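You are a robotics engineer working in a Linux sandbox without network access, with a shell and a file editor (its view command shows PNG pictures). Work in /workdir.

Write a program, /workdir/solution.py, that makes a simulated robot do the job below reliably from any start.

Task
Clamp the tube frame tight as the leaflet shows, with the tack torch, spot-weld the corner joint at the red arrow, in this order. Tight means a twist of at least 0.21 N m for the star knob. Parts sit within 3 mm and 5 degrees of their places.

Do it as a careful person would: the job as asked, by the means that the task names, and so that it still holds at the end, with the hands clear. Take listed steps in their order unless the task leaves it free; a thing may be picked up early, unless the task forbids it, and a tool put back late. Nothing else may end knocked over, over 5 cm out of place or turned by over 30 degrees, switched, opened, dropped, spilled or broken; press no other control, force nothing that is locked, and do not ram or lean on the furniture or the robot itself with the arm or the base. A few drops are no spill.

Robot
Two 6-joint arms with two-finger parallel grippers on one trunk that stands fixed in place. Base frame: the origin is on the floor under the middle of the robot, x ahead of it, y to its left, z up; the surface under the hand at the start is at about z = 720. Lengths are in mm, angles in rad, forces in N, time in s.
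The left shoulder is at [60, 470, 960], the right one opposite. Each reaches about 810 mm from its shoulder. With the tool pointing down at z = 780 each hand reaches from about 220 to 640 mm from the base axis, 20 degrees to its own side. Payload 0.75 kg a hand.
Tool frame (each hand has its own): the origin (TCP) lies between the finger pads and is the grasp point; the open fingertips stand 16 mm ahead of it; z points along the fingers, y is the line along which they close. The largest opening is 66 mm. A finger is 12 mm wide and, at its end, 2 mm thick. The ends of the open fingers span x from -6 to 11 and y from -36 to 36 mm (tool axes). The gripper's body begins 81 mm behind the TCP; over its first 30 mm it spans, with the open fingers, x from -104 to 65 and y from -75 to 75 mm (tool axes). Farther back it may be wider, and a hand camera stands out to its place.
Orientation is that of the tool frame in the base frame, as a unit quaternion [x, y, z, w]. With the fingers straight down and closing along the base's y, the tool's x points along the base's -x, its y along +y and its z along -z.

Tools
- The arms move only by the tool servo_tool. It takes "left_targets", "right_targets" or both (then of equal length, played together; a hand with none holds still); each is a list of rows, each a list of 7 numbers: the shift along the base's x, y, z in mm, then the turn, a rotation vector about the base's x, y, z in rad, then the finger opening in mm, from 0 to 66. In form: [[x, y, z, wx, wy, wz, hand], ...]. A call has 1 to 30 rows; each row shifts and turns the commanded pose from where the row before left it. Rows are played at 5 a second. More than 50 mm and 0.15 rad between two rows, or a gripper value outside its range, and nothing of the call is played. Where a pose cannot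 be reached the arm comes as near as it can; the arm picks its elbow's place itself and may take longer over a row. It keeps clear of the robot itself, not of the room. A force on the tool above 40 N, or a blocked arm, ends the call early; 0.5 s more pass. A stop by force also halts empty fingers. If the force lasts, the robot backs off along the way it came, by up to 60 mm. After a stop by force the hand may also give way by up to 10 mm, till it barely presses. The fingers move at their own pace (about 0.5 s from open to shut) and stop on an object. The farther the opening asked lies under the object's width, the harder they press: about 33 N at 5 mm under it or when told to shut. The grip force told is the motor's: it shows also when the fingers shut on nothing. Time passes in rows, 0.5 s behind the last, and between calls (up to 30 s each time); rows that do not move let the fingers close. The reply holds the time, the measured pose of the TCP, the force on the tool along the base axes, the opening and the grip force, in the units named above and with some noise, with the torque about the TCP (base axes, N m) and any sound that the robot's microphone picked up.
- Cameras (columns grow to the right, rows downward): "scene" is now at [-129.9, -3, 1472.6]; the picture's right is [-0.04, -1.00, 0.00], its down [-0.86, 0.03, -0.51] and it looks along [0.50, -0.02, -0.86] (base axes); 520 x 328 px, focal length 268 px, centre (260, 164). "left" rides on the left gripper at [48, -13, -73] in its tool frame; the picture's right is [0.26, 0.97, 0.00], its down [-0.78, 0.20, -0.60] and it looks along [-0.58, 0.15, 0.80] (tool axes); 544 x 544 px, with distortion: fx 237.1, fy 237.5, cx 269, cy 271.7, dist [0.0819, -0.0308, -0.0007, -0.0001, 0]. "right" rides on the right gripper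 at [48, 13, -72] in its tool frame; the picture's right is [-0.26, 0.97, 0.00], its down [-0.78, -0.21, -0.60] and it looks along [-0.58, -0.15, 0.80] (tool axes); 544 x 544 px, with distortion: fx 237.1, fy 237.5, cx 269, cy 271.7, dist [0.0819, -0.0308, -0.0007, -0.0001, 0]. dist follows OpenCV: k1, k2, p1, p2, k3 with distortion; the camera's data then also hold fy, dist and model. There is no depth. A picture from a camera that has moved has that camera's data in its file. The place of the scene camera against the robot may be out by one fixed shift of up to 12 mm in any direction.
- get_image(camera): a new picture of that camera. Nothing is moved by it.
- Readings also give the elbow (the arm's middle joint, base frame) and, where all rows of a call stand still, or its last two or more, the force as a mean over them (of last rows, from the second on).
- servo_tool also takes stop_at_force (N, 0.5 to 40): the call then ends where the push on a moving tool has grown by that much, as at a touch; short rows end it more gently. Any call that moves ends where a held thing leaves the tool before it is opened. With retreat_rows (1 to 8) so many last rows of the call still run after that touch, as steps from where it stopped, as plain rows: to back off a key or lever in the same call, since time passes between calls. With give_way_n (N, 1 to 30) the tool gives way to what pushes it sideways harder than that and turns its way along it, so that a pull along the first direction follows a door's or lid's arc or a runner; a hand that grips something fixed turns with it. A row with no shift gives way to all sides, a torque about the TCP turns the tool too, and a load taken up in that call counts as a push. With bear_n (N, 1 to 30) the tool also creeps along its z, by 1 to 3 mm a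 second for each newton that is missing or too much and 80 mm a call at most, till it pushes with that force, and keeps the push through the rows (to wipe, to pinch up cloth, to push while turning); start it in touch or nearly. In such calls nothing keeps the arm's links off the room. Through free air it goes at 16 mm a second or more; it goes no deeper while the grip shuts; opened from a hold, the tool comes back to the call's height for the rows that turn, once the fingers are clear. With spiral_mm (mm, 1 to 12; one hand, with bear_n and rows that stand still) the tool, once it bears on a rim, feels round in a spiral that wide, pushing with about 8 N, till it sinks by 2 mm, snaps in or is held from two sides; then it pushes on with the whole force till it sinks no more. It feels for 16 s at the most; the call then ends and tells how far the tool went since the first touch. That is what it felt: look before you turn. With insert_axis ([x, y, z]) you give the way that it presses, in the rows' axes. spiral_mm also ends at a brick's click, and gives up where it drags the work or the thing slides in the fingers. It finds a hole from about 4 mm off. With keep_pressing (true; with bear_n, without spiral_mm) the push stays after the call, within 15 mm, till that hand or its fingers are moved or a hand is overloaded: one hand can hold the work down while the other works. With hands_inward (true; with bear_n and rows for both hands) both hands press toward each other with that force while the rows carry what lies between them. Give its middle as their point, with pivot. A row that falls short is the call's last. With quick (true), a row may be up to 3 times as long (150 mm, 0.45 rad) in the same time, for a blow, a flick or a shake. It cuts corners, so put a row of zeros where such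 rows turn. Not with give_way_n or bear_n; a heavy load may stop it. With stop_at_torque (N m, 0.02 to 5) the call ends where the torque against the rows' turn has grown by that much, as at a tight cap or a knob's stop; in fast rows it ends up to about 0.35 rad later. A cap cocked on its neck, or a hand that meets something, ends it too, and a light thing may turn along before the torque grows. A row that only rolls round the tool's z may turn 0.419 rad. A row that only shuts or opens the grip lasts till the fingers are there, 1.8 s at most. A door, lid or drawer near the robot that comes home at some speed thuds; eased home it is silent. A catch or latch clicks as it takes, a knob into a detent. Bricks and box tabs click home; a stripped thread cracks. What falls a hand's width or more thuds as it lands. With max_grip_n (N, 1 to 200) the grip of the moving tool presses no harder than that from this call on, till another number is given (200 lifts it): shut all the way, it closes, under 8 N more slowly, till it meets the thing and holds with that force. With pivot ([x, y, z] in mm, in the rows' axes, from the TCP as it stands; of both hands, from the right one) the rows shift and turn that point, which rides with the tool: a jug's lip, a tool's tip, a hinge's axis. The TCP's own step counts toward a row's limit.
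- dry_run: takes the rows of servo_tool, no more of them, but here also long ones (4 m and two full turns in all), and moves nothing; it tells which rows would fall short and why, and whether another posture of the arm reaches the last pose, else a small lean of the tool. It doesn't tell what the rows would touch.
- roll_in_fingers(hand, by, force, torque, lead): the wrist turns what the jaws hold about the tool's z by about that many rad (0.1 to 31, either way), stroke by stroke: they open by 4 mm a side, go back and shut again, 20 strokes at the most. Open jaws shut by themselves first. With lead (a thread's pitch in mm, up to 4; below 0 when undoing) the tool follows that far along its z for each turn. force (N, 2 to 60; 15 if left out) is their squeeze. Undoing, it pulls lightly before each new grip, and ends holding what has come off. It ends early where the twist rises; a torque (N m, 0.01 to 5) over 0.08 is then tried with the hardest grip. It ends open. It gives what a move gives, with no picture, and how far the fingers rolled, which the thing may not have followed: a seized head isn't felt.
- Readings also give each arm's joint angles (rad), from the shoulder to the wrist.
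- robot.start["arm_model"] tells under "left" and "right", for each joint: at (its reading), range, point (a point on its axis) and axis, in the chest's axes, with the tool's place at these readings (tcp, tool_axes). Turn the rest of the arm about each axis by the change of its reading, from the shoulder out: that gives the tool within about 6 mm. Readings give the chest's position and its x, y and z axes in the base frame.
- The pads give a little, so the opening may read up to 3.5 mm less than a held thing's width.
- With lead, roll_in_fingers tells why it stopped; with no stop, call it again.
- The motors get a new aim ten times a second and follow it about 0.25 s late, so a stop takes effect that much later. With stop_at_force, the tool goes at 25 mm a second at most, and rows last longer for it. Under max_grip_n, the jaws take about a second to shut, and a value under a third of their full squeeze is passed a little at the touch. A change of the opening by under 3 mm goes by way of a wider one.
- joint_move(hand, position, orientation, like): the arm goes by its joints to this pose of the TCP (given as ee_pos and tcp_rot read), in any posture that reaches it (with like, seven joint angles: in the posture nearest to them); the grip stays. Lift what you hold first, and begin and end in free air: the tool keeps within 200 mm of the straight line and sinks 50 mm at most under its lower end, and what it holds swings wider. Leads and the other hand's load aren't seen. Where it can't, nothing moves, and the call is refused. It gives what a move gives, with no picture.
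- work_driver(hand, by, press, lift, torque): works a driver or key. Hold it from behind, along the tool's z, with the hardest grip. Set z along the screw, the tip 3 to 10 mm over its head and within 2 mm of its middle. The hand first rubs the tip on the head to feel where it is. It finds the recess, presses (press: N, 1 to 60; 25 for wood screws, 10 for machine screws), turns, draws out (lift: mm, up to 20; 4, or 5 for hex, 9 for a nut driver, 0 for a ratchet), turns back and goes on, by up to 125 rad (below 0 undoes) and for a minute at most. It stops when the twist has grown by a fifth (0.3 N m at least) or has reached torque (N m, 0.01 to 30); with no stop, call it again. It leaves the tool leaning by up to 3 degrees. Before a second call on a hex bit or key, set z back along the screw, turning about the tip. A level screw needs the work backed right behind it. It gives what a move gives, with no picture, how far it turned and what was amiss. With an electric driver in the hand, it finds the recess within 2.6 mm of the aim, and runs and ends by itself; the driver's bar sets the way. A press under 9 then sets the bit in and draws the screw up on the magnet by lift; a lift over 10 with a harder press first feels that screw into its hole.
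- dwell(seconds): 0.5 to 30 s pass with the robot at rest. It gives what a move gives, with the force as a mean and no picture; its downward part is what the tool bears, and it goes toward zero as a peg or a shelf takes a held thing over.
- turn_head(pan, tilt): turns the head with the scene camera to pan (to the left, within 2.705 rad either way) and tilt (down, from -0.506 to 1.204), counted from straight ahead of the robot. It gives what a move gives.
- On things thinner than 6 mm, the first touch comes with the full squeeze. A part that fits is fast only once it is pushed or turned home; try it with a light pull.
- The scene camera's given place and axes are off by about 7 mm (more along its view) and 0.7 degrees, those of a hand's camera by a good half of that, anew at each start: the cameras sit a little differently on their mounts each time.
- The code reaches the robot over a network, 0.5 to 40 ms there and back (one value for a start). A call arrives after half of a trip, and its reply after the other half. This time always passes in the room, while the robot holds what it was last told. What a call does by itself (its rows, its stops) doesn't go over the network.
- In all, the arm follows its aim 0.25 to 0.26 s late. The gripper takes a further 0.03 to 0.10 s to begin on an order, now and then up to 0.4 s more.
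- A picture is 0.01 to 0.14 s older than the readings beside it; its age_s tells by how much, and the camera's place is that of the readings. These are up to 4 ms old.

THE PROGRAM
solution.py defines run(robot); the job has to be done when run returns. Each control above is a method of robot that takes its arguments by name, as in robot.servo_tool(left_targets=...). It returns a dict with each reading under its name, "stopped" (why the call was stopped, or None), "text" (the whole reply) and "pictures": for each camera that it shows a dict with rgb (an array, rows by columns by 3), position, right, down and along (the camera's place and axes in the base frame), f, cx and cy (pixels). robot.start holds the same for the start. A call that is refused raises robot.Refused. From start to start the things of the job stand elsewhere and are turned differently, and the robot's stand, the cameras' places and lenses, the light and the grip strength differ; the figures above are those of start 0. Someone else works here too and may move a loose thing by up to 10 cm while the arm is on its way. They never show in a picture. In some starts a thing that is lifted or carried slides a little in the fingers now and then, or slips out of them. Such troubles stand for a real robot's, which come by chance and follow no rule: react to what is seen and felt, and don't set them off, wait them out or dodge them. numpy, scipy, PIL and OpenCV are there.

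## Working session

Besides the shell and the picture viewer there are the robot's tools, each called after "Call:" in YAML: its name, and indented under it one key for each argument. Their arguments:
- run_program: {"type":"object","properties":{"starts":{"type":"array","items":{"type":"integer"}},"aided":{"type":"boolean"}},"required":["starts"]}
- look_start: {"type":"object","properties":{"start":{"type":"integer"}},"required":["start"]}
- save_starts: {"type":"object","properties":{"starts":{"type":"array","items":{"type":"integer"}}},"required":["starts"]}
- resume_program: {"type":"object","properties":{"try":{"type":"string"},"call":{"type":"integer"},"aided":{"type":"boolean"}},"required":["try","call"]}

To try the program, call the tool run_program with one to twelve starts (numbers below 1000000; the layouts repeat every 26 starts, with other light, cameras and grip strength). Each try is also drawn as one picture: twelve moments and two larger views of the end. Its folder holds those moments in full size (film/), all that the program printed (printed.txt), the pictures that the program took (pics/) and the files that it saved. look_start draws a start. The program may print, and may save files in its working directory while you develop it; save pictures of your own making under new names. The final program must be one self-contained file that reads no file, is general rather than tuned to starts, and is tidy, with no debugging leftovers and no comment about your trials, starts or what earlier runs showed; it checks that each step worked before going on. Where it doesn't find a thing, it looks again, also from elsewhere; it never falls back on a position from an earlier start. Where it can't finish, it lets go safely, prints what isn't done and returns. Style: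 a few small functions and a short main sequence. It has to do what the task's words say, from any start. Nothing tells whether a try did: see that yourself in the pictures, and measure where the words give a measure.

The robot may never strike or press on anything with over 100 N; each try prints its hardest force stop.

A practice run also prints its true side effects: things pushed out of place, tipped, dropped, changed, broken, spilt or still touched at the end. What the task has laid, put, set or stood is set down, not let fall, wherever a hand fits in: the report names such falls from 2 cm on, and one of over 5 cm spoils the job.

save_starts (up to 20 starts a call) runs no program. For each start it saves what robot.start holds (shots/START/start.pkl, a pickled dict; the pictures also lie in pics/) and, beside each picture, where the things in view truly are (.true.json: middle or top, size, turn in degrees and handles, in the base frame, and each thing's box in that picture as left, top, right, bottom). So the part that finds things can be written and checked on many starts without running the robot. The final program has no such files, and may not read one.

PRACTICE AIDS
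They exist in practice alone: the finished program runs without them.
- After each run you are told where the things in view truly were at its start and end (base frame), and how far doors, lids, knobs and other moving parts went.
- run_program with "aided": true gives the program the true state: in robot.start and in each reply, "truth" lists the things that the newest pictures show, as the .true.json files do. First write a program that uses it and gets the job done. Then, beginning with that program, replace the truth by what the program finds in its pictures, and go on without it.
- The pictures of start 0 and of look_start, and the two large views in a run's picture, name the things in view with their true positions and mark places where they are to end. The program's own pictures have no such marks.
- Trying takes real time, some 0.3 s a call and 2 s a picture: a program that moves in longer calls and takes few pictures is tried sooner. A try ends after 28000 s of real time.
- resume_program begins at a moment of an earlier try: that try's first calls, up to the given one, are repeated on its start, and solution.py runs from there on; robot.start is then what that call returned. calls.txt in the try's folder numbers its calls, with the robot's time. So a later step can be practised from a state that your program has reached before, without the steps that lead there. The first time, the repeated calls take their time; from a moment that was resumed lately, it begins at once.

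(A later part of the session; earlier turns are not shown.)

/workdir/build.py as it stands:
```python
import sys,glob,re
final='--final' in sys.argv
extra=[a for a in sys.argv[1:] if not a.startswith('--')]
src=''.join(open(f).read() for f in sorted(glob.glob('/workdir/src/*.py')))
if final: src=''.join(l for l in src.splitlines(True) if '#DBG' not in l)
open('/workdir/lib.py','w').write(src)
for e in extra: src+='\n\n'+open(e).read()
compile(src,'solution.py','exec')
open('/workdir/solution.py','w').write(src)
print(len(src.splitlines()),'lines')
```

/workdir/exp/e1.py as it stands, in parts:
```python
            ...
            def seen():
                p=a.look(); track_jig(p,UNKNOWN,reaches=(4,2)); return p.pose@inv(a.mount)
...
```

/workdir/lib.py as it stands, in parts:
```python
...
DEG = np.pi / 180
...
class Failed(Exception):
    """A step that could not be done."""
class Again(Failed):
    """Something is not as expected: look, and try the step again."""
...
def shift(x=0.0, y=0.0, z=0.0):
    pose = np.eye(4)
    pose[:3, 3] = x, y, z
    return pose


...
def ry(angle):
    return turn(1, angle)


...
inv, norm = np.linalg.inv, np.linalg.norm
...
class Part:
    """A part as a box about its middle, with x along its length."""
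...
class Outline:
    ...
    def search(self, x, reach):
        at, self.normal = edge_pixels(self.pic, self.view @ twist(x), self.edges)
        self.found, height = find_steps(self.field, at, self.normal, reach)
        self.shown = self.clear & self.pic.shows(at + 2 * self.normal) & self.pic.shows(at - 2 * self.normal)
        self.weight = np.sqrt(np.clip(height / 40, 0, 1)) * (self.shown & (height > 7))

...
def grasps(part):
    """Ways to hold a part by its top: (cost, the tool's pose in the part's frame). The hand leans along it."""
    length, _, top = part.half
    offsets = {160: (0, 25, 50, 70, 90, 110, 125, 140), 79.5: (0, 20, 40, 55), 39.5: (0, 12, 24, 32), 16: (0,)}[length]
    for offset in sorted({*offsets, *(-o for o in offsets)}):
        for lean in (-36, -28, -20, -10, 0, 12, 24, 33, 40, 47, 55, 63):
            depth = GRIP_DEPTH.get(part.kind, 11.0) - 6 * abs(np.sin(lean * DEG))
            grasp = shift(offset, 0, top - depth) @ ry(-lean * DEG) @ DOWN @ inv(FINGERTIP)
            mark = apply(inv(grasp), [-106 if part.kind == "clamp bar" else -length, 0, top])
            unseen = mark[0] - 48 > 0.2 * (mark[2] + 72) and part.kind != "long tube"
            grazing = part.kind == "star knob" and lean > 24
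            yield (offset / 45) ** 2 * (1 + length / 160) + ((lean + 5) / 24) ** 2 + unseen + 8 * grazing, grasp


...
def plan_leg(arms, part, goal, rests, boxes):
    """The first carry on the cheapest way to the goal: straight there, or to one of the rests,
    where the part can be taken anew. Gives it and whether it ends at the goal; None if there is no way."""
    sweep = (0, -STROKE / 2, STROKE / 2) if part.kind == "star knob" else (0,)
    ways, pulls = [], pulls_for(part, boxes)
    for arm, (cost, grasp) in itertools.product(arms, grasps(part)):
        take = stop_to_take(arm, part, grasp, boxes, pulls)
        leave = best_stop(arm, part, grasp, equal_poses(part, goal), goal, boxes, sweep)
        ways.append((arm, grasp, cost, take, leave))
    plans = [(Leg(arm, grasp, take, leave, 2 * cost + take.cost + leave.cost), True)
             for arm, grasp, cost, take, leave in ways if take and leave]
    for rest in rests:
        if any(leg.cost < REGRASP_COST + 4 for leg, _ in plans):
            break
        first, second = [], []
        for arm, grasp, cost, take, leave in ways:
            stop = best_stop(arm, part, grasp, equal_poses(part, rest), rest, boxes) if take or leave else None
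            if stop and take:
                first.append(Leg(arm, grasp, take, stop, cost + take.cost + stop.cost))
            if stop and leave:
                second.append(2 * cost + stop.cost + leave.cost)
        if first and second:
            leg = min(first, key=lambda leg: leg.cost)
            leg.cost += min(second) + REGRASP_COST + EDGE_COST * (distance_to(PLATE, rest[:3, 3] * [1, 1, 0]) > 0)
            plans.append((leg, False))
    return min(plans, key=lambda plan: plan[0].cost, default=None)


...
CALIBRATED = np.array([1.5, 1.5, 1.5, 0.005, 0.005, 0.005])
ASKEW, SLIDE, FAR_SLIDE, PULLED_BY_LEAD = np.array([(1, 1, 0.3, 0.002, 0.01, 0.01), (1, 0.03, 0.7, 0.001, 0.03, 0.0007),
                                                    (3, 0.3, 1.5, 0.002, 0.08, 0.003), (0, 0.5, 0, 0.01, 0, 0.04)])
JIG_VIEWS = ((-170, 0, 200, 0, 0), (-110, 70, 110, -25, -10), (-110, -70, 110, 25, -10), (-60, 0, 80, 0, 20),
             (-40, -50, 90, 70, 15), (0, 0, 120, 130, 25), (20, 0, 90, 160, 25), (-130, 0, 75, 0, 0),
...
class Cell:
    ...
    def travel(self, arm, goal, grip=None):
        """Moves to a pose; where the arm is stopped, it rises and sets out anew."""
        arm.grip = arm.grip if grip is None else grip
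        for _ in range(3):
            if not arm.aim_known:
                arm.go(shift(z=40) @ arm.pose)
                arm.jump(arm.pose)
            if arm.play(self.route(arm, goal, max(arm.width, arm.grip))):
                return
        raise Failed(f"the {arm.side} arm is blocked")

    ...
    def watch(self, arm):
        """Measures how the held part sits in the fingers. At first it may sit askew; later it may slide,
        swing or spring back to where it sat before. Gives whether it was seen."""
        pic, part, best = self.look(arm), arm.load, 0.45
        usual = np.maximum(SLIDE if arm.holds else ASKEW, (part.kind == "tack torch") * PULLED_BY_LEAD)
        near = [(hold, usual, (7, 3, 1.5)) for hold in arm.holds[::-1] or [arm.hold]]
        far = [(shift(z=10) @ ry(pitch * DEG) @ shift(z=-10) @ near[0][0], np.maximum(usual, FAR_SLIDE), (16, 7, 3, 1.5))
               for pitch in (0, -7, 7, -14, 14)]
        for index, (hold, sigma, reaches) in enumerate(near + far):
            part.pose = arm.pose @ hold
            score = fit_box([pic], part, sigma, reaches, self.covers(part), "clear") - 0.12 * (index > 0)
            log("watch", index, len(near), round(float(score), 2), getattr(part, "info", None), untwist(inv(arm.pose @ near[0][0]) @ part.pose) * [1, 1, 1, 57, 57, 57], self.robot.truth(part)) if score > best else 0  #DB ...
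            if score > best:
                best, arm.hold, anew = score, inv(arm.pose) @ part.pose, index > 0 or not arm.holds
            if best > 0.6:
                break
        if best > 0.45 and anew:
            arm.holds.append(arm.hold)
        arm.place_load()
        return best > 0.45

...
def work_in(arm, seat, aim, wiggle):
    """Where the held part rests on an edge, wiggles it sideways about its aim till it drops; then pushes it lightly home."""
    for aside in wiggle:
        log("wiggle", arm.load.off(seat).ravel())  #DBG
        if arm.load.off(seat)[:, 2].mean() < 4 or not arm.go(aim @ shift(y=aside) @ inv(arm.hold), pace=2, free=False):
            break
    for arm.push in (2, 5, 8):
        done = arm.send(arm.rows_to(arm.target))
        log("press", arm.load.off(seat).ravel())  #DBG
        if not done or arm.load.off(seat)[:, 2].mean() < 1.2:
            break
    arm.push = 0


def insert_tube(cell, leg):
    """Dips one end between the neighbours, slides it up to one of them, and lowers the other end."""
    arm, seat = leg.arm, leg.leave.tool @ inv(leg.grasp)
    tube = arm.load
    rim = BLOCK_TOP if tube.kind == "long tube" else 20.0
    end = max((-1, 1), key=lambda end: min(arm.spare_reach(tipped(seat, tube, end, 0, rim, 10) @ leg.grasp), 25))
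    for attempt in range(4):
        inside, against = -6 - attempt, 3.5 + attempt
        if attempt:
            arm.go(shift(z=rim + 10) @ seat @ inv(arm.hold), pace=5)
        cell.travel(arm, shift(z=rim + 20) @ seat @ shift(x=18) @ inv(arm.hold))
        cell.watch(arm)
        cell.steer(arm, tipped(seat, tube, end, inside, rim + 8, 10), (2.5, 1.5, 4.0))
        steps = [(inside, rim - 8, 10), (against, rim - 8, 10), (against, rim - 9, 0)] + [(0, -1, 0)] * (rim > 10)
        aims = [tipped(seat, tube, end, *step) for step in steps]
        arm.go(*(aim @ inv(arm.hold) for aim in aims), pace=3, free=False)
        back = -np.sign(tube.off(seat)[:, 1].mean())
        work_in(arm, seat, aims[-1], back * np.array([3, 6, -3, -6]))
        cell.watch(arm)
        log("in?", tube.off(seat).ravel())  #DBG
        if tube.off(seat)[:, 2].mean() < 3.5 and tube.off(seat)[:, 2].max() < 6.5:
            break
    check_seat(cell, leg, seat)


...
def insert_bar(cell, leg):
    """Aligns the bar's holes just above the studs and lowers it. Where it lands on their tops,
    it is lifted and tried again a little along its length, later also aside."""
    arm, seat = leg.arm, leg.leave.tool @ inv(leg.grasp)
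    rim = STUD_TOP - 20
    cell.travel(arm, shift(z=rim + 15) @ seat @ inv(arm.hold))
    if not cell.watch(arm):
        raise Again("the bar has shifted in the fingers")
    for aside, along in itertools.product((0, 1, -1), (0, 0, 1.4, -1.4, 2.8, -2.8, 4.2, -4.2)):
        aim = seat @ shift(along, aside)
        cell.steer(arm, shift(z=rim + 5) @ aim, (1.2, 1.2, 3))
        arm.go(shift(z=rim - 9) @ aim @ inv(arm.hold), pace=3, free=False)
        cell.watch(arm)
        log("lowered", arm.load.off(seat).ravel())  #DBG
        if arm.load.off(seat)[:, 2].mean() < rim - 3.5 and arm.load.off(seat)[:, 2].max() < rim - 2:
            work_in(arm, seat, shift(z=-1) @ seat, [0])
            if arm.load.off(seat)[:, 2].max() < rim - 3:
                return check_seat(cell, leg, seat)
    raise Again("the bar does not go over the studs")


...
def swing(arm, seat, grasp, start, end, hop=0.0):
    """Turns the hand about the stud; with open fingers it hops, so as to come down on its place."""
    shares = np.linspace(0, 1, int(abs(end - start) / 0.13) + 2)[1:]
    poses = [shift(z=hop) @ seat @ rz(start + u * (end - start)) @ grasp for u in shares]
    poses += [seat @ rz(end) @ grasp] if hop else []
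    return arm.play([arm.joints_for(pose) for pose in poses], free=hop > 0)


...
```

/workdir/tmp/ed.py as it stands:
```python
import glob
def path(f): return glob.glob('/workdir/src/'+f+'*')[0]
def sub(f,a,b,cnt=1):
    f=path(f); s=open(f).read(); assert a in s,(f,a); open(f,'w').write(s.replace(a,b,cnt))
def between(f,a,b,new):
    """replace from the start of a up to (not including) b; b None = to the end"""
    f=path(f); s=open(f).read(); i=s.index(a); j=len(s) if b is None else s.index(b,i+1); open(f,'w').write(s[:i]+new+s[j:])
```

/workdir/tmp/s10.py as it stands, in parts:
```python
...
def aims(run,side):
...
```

```bash
cd /workdir && for f in $(grep -l "AGAIN the clamp bar is not in its seat" runs/06[0-5]*/dbg.txt); do echo $f; grep -B9 "AGAIN the clamp bar is not in its seat" $f | grep -E "lowered|wiggle|press|check|steer" | sed 's/ \+/ /g; s/array//g' | cut -c1-140; done | head -90; cat runs/066_start313/printed.txt
```

```text
runs/061_start176/dbg.txt
[812 1270s] steer [ 0.62 -1.09 1.76 0.62 -0.62 1.94]
[814 1272s] lowered [-1.22 -0.79 11.31 -1.22 -0.74 10.77]
[814 1272s] wiggle [-1.22 -0.79 11.31 -1.22 -0.74 10.77]
[816 1275s] press [-1.16 0.22 10.2 -1.16 0.03 9.31]
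[817 1276s] press [-1.22 0.42 10.75 -1.22 -0.18 8.55]
[818 1276s] press [-1.32 0.42 10.75 -1.32 -0.18 8.55]
[825 1283s] check 0.84 (477, 477, 0, 0) [-0.01 -0.87 8.78 -0.01 -1.17 8.31] T-err [ 0.02 -1. -1.45] yaw -0.1 tilt 0/0.1
runs/065_start303/dbg.txt
[649 1061s] steer [-0.39 1.48 -1.36 -0.4 3.18 -4.12]
[650 1063s] steer [-0.19 0.79 0.3 -0.19 0.92 -0.16]
[652 1064s] lowered [ 0.14 0.08 13.06 0.12 0.71 16.07]
[652 1064s] wiggle [ 0.14 0.08 13.06 0.12 0.71 16.07]
[654 1067s] press [-0.54 -0.47 9.62 -0.55 -2.49 11.22]
[655 1068s] press [-0.47 -0.6 9.76 -0.48 -2.63 10.9 ]
[656 1069s] press [-0.5 -0.33 9.79 -0.51 -2.84 10.49]
[663 1076s] check 0.84 (478, 478, 0, 0) [ 0. -0.82 8.74 0. -1.19 8.93] T-err [ 0. -1. -1.17] yaw -0.1 tilt 0/0.0
runs/065_start304/dbg.txt
[586 962s] steer [-1.61 1.92 2.08 -1.62 2. 0.91]
[587 963s] steer [ 1.33 -0.87 -2.14 1.33 -0.84 -2.33]
[589 964s] lowered [ 1.26 0.42 9.88 1.26 -0.06 11.14]
[589 964s] wiggle [ 1.26 0.42 9.88 1.26 -0.06 11.14]
[591 967s] press [0.08 0.04 8.93 0.08 0.25 8.56]
[592 968s] press [ 0.05 -0.37 9.06 0.05 0.8 8.25]
[593 969s] press [ 0.05 -0.37 9.06 0.05 0.8 8.25]
[600 976s] check 0.84 (461, 461, 0, 0) [-0.02 1.47 8.03 -0.02 1.85 6.69] T-err [ 0.66 -1. -2.64] yaw 0.1 tilt 0/0.2
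runs/065_start306/dbg.txt
[501 848s] steer [-0.97 -0.15 -1.4 -0.97 -1.68 -0.33]
[502 850s] steer [-1.5 1.21 0.6 -1.51 -0.29 -1.03]
[503 851s] steer [-0.61 0.84 -0.36 -0.62 -0.67 -0.58]
[505 853s] lowered [-1.64 -0.57 11.44 -1.64 -0.39 10.15]
[505 853s] wiggle [-1.64 -0.57 11.44 -1.64 -0.39 10.15]
[507 856s] press [-1.54 0.75 10.31 -1.54 0.09 9.25]
[516 865s] check 0.84 (468, 468, 0, 0) [-0.01 -0.77 9.12 -0.01 -1.11 8.56] T-err [-0.06 -1. -1.16] yaw -0.1 tilt 0/0.1
Looking again: the cross tube is not where it was.
Looking again: the cross tube slipped out.
Looking again: the short tube slipped out.
Looking again: the clamp bar is not in its seat.
Looking again: the clamp bar is not in its seat.
Looking again: the clamp bar is not in its seat.
Looking again: the clamp bar is not in its seat.
The knob is tight at 0.40 N m.
The knob is tight at 0.42 N m.
```

```bash
cd /workdir && cat src/i_torch.py
```

```text
# ---------------------------------------------------------------- the weld

TORCH_GRASP = shift(5, 0, -12) @ DOWN @ inv(FINGERTIP)
TORCH_TILT = ry(-20 * DEG) @ rx(10 * DEG)
STAND_OFF, BESIDE_GAP, SLACK_YAW = 11.3, 1.7, 30 * DEG
TRIGGER_PUSHES, UNDER = (np.r_[8, np.linspace(15, 35, 14)], np.linspace(37, 43, 5)), 10.0
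MOUTH, TRIGGER = NOZZLE @ shift(x=-23), shift(-20, 4, -26)


def aimed(cell, yaw):
    """The torch's pose with its nozzle at the stand-off from the joint, aimed just beside the gap between the tubes."""
    return shift(x=-BESIDE_GAP) @ flat(*cell.joint, yaw) @ TORCH_TILT @ shift(*-apply(MOUTH, (-STAND_OFF, 0, 0)))


def plan_tack(cell):
    """The least yaw of the torch at which the left fingertips reach under its trigger, and their pose on the torch."""
    pokes = [TRIGGER @ rz(slant * DEG) @ rx(90 * DEG) @ rz(np.pi) @ inv(FINGERTIP) for slant in range(-35, 11, 5)]
    for yaw in np.arange(26, 66) * DEG:
        spares = [min(cell.left.spare_reach(shift(z=-z) @ aimed(cell, yaw) @ poke @ shift(z=depth), SWIVEL)
                      for z, depth in ((0, 0), (UNDER, 7), (UNDER, -45))) for poke in pokes]
        if max(spares) > 0:
            return yaw, pokes[np.argmax(spares)]
    raise Failed("the trigger is not within reach")


def seen_off(pics, part, sigma, boxes=(), ends="all"):
    """The shift that takes a part to where the pictures show it."""
    seen = Part(part.kind, part.pose)
    score = fit_box(pics, seen, np.r_[sigma, [1e-5] * 3], (16, 7, 3, 1.5), boxes, ends)
    log("seen", part.kind, round(float(score), 2), getattr(seen, "info", None), (seen.pose - part.pose)[:3, 3])  #DBG
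    if score < 0.35:
        raise Again(f"the {part.kind} is not to be seen")
    return (seen.pose - part.pose)[:3, 3]


def nozzle_offset(cell):
    """By how much the nozzle lies off where the right arm takes it to be.
    The left hand sees it from two sides, and measures it against the tube under it."""
    left, pics = cell.left, []
    for asides in (range(-60, 91, 30), range(90, -61, -30)):
        poses = (left.view_of(cell.joint[:2], ahead, aside, 75, -aside / 4, 30)
                 for aside in asides for ahead in range(-60, -220, -20))
        pose = next((pose for pose in poses if pose[2, 3] < 100 and cell.free(left, pose, 25)), None)
        if pose is None:
            raise Failed("there is no room to look at the nozzle")
        cell.travel(left, pose, OPEN)
        pics.append(cell.look(left))
    cell.watch(cell.right)
    tube = min(cell.parts, key=lambda part: norm(part.pose[:3, 3] - cell.joint * [0, 1, 0.5]))
    level = seen_off(pics, tube, (0.1, 0.3, 2), cell.covers(tube), "none")
    return seen_off(pics, Part("nozzle", cell.right.load.pose @ NOZZLE), (4, 4, 4)) - level


def has_bead(pic, joint):
    """Whether a shiny bead shows on the joint; bare tubes look the same all along their seam."""
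    patch = sample(pic.grey, pic.project(grid(range(-9, 10), range(-5, 6), [-0.5]) + joint)).reshape(19, -1)
    log("bead", np.std(patch - np.median(patch, 1, keepdims=True)) / patch.mean())  #DBG
    uneven = np.std(patch - np.median(patch, 1, keepdims=True)) > 0.06 * patch.mean()
    return uneven and np.percentile(patch[5:14, 2:9], 80) > 0.7 * np.median(patch[[0, -1]])


def hold_still(cell, arm, pose):
    """Brings the torch's mouth to where it lies in this pose, and keeps it there."""
    for attempt in range(10):
        arm.go(shift(z=7) @ pose @ inv(arm.hold), pose @ inv(arm.hold))
        arm.relax()
        cell.watch(arm)
        miss = ((arm.load.pose - pose) @ MOUTH)[:3, 3]
        log("aim", miss)  #DBG
        if (abs(miss) < np.array([1.5, 1.5, 0.7]) * (1 + attempt / 9)).all():
            return True
    return False


def pull_trigger(arm, touch):
    """Pushes the trigger up for three seconds, slowly harder so that the torch stays put, and lets go.
    If it has not clicked by then, it pushes on a little."""
    rows = arm.rows_along(arm.straight([touch], 4))
    for pushes in TRIGGER_PUSHES:
        for arm.push in -pushes:
            rows += arm.rows_to(arm.target)
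        arm.send(rows)
        log("pushed", (arm.pose - touch)[:3, 3], arm.robot.torch())  #DBG
        rows = []
        if "click" in arm.reply["text"]:
            break
    arm.push = 0
    arm.send(arm.rows_to(arm.target) + arm.rows_along(arm.straight([shift(z=-UNDER) @ touch], 8)))
    log("off", len(rows), (arm.pose - touch)[:3, 3], arm.robot.torch())  #DBG


def fire(cell):
    """Aims the held torch at the joint and pulls its trigger with the left hand."""
    left, right = cell.arms
    yaw, poke = plan_tack(cell)
    log("TACK", yaw / DEG)  #DBG
    above = shift(z=30) @ aimed(cell, min(yaw, SLACK_YAW))
    cell.travel(right, above @ inv(right.hold))
    cell.steer(right, shift(z=12) @ aimed(cell, yaw), (2.5, 2.5, 2.5))
    goal = shift(*-nozzle_offset(cell)) @ aimed(cell, yaw)
    touch = goal @ poke
    left.set_grip(0, 1)
    cell.travel(left, shift(z=-UNDER) @ touch @ shift(z=-45))
    cell.watch(right)
    touch = shift(*seen_off([cell.look(left)], right.load, (3, 2, 3))) @ touch
    if left.settle(shift(z=-UNDER) @ touch, (2.5, 2.5, 2.5)) and hold_still(cell, right, goal):
        pull_trigger(left, touch)
    left.go(shift(z=-UNDER) @ touch @ shift(z=-45), touch @ shift(z=-90))
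    right.go(above @ inv(right.hold))
    cell.park(left)


def weld(cell):
    """Takes the torch, tacks the joint, puts the torch back in its stand and looks for the bead."""
    if cell.missing("tack torch"):
        raise Again("the tack torch is not in its stand")
    torch = next(part for part in cell.parts if part.kind == "tack torch")
    cell.right.base = cell.right.fitted_base
    stop = Stop(0, torch.pose @ TORCH_GRASP, np.array([0, 0, 45.0]), 50)
    stop.tool = cell.inspect(cell.right, torch, stop) @ stop.tool
    cell.take(Leg(cell.right, TORCH_GRASP, stop, None, 0), torch)
    fire(cell)
    cell.put_back(cell.right)
    if not has_bead(cell.view(cell.joint[:2]), cell.joint):
        raise Again("no bead shows on the joint")
```

```bash
cd /workdir && cat > tmp/k2.py <<'E'
import re,glob,numpy as np
for f in sorted(glob.glob('/workdir/runs/06*/dbg.txt')):
    on=False; buf=[]
    for l in open(f):
        if ' LEG ' in l: on='clamp bar' in l; buf=[]
        elif on and re.search(r' (lowered|wiggle|press) ',l):
            v=np.array(re.search(r'(lowered|wiggle|press) \[(.*?)\]',l).group(2).split(),float)
            if 'wiggle' not in l: buf.append(l.split()[2][0]+'%.0f/%.0f'%(v[2],v[5]))
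        elif on and ' check ' in l:
            v=np.array(re.search(r'\) \[(.*?)\]',l).group(1).split(),float)
            print(f.split('/')[3],' '.join(buf),'| %.1f %.1f'%(v[2],v[5])); on=False
E
python3 tmp/k2.py
```

```text
061_start163 l12/13 p2/1 p1/-0 | -1.0 -1.2
061_start171 l14/13 p-0/-1 | 0.1 -2.0
061_start173 l10/12 p-1/-0 | -1.2 -0.9
061_start176 l20/19 l11/11 p10/9 p11/9 p11/9 | 8.8 8.3
061_start176 l19/19 l18/19 l18/18 l19/18 l12/11 p9/9 p8/9 p8/9 | -1.2 -1.8
062_start184 l9/10 p0/-0 | -0.7 -1.1
062_start187 l14/12 p3/1 p2/0 p2/-1 | -0.5 -1.7
062_start189 l21/20 l13/13 p3/2 p-1/-0 | -0.9 -1.5
062_start191 l16/15 p4/2 p4/1 p2/-0 | -0.0 -1.8
062_start195 l20/21 l20/21 l20/21 l19/20 l20/21 l9/21 l19/21 l13/14 p10/10 p10/10 p10/10 | -1.3 -1.1
062_start197 l12/12 p-0/-0 | 0.2 -1.6
062_start199 l19/19 l20/20 l20/20 l13/13 p3/1 p0/-1 | -1.2 -0.1
062_start200 l11/12 p-0/-1 | -0.4 -2.2
062_start202 l19/21 l19/21 l19/21 l11/12 p0/-1 | -1.1 -0.9
062_start225 l19/21 l18/21 l18/21 l15/14 p1/-0 | -1.7 -1.1
062_start228 l9/9 p-2/-0 | -1.0 -1.4
065_start300 l13/14 p3/0 p2/0 | -1.0 -1.3
065_start301 l14/14 p-1/-1 | -0.1 -1.4
065_start302 l19/21 l19/21 l19/20 l13/12 p1/0 | -1.4 0.1
065_start303 l21/20 l21/19 l21/19 l13/16 p10/11 p10/11 p10/10 | 8.7 8.9
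065_start303 l14/13 p0/-1 | -0.4 -1.8
065_start304 l10/11 p9/9 p9/8 p9/8 | 8.0 6.7
065_start304 l13/13 p10/7 p10/7 p10/7 | -0.9 -1.9
065_start305 l13/11 p2/-0 | -0.5 -1.7
065_start306 l11/10 p10/9 | 9.1 8.6
065_start306 l10/10 p-1/-1 | -1.2 -0.9
065_start307 l19/19 l11/13 p-1/-1 | -0.2 -1.5
065_start308 l13/11 p1/-1 | 0.2 -1.7
065_start309 l14/13 p2/-0 | -0.2 -1.2
065_start310 l14/13 p-0/-1 | 0.7 -1.8
065_start311 l25/4 l13/12 p1/1 | -0.6 -2.3
```

```bash
cd /workdir/tmp && cat > e2.py <<'E'
from ed import *
sub('g_','''wiggles it sideways about its aim till it drops; then pushes it lightly home."""
    for aside in wiggle:''','''wiggles it about its aim till it drops; then pushes it lightly home."""
    for step in wiggle:''')
sub('g_','aim @ shift(y=aside) @ inv(arm.hold), pace=2','aim @ shift(*step) @ inv(arm.hold), pace=2')
sub('g_','work_in(arm, seat, aims[-1], back * np.array([3, 6, -3, -6]))','work_in(arm, seat, aims[-1], [(0, back * aside) for aside in (3, 6, -3, -6)])')
sub('g_','work_in(arm, seat, shift(z=-1) @ seat, [0])','work_in(arm, seat, shift(z=-1) @ seat, [(0, 0), (4, 4), (-4, -4), (5, -5), (-5, 5), (0, 0)])')
sub('f_','''        """Measures how the held part sits in the fingers. At first it may sit askew; later it may slide,
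        swing or spring back to where it sat before. Gives whether it was seen."""''','''        """Measures how the held part sits in the fingers. At first it may sit askew; later it may slide,
        swing or spring back to where it sat before. A knob's ring does not tell a swing. Gives whether it was seen."""''')
sub('f_','''        near = [(hold, usual, (7, 3, 1.5)) for hold in arm.holds[::-1] or [arm.hold]]
        far = [(shift(z=10) @ ry(pitch * DEG) @ shift(z=-10) @ near[0][0], np.maximum(usual, FAR_SLIDE), (16, 7, 3, 1.5))
               for pitch in (0, -7, 7, -14, 14)]
''','''        wide, pitches = (KNOB_SLIDE, [0]) if part.kind == "star knob" else (FAR_SLIDE, [0, -7, 7, -14, 14])
        near = [(hold, usual, (7, 3, 1.5)) for hold in arm.holds[::-1] or [arm.hold]]
        far = [(shift(z=10) @ ry(pitch * DEG) @ shift(z=-10) @ near[0][0], np.maximum(usual, wide), (16, 7, 3, 1.5))
               for pitch in pitches]
''')
sub('f_','''ASKEW, SLIDE, FAR_SLIDE, PULLED_BY_LEAD = np.array([(1, 1, 0.3, 0.002, 0.01, 0.01), (1, 0.03, 0.7, 0.001, 0.03, 0.0007),
                                                    (3, 0.3, 1.5, 0.002, 0.08, 0.003), (0, 0.5, 0, 0.01, 0, 0.04)])
''','''ASKEW, PULLED_BY_LEAD = np.array([(1, 1, 0.3, 0.002, 0.01, 0.01), (0, 0.5, 0, 0.01, 0, 0.04)])
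SLIDE, FAR_SLIDE, KNOB_SLIDE = np.array([(1, 0.03, 0.7, 0.001, 0.03, 0.0007), (3, 0.3, 1.5, 0.002, 0.08, 0.003),
                                         (3, 0.3, 1.5, 0, 0, 0)])
''')
sub('f_','raise Failed(f"the {arm.side} arm is blocked")','raise Again(f"the {arm.side} arm is blocked")')
sub('e_','''            grazing = part.kind == "star knob" and lean > 24
            yield (offset / 45) ** 2 * (1 + length / 160) + ((lean + 5) / 24) ** 2 + unseen + 8 * grazing, grasp
''','''            yield (offset / 45) ** 2 * (1 + length / 160) + ((lean + 5) / 24) ** 2 + unseen + 8 * grazing(part, grasp), grasp


def grazing(part, grasp):
    """Whether the hand's camera sees a knob's ring too nearly edge-on to aim it."""
    return part.kind == "star knob" and grasp[0, 2] > np.sin(26 * DEG)
''')
sub('e_','''        ways.append((arm, grasp, cost, take, leave))''','''        ways.append((arm, grasp, cost, take, None if grazing(part, grasp) else leave))''')
E
python3 e2.py && cd .. && python3 build.py && python3 -c "
from lib import *
k=Part('star knob',np.eye(4))
print([(round(c,1),round(np.arcsin(g[0,2])/DEG),bool(grazing(k,g))) for c,g in grasps(k)])"; cat exp/r3.py; cat runs/066_start323/printed.txt; grep -n "" runs/066_start323/calls.txt | tail -3
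```

```text
1948 lines
[(np.float64(1.7), -36, False), (np.float64(0.9), -28, False), (np.float64(0.4), -20, False), (np.float64(0.0), -10, False), (np.float64(0.0), 0, False), (np.float64(0.5), 12, False), (np.float64(1.5), 24, False), (np.float64(10.5), 33, True), (np.float64(11.5), 40, True), (np.float64(12.7), 47, True), (np.float64(14.2), 55, True), (np.float64(16.0), 63, True)]
RESUME={610.3:'/workdir/runs/062_start187/state_373.pkl',984.3:'/workdir/runs/062_start215/state_546.pkl',775.0:'/workdir/runs/062_start195/state_498.pkl'}
def resumed(cell):
    if '187' in FROM:
        part=next(p for p in cell.parts if p.placed and p.kind=='short tube'); part.placed=False
        part.pose=part.pose@shift(0,-1.8,-1.5)
        cell.survey()
        cell.persist(fill_seats,7)
    if '215' in FROM:
        cell.survey()
        cell.persist(fill_seats,12)
    if '195' in FROM:
        tighten_knobs(cell)
    cell.let_go()
Looking again: the cross tube is not where it was.
The knob is tight at 0.29 N m.
Stopped, as the right arm is blocked. Not done: tighten knobs, tack joint
705:705 1183.6 s joint_move
706:706 1190.3 s servo_tool
707:707 1191.0 s servo_tool
```

```bash
cd /workdir/tmp && cat > e3.py <<'E'
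from ed import *
sub('e_','''        ways.append((arm, grasp, cost, take, None if grazing(part, grasp) else leave))''','''        if leave and grazing(part, grasp):
            leave.cost += 30
        ways.append((arm, grasp, cost, take, leave))''')
E
python3 e3.py && cd .. && python3 build.py
```

```text
1950 lines
```

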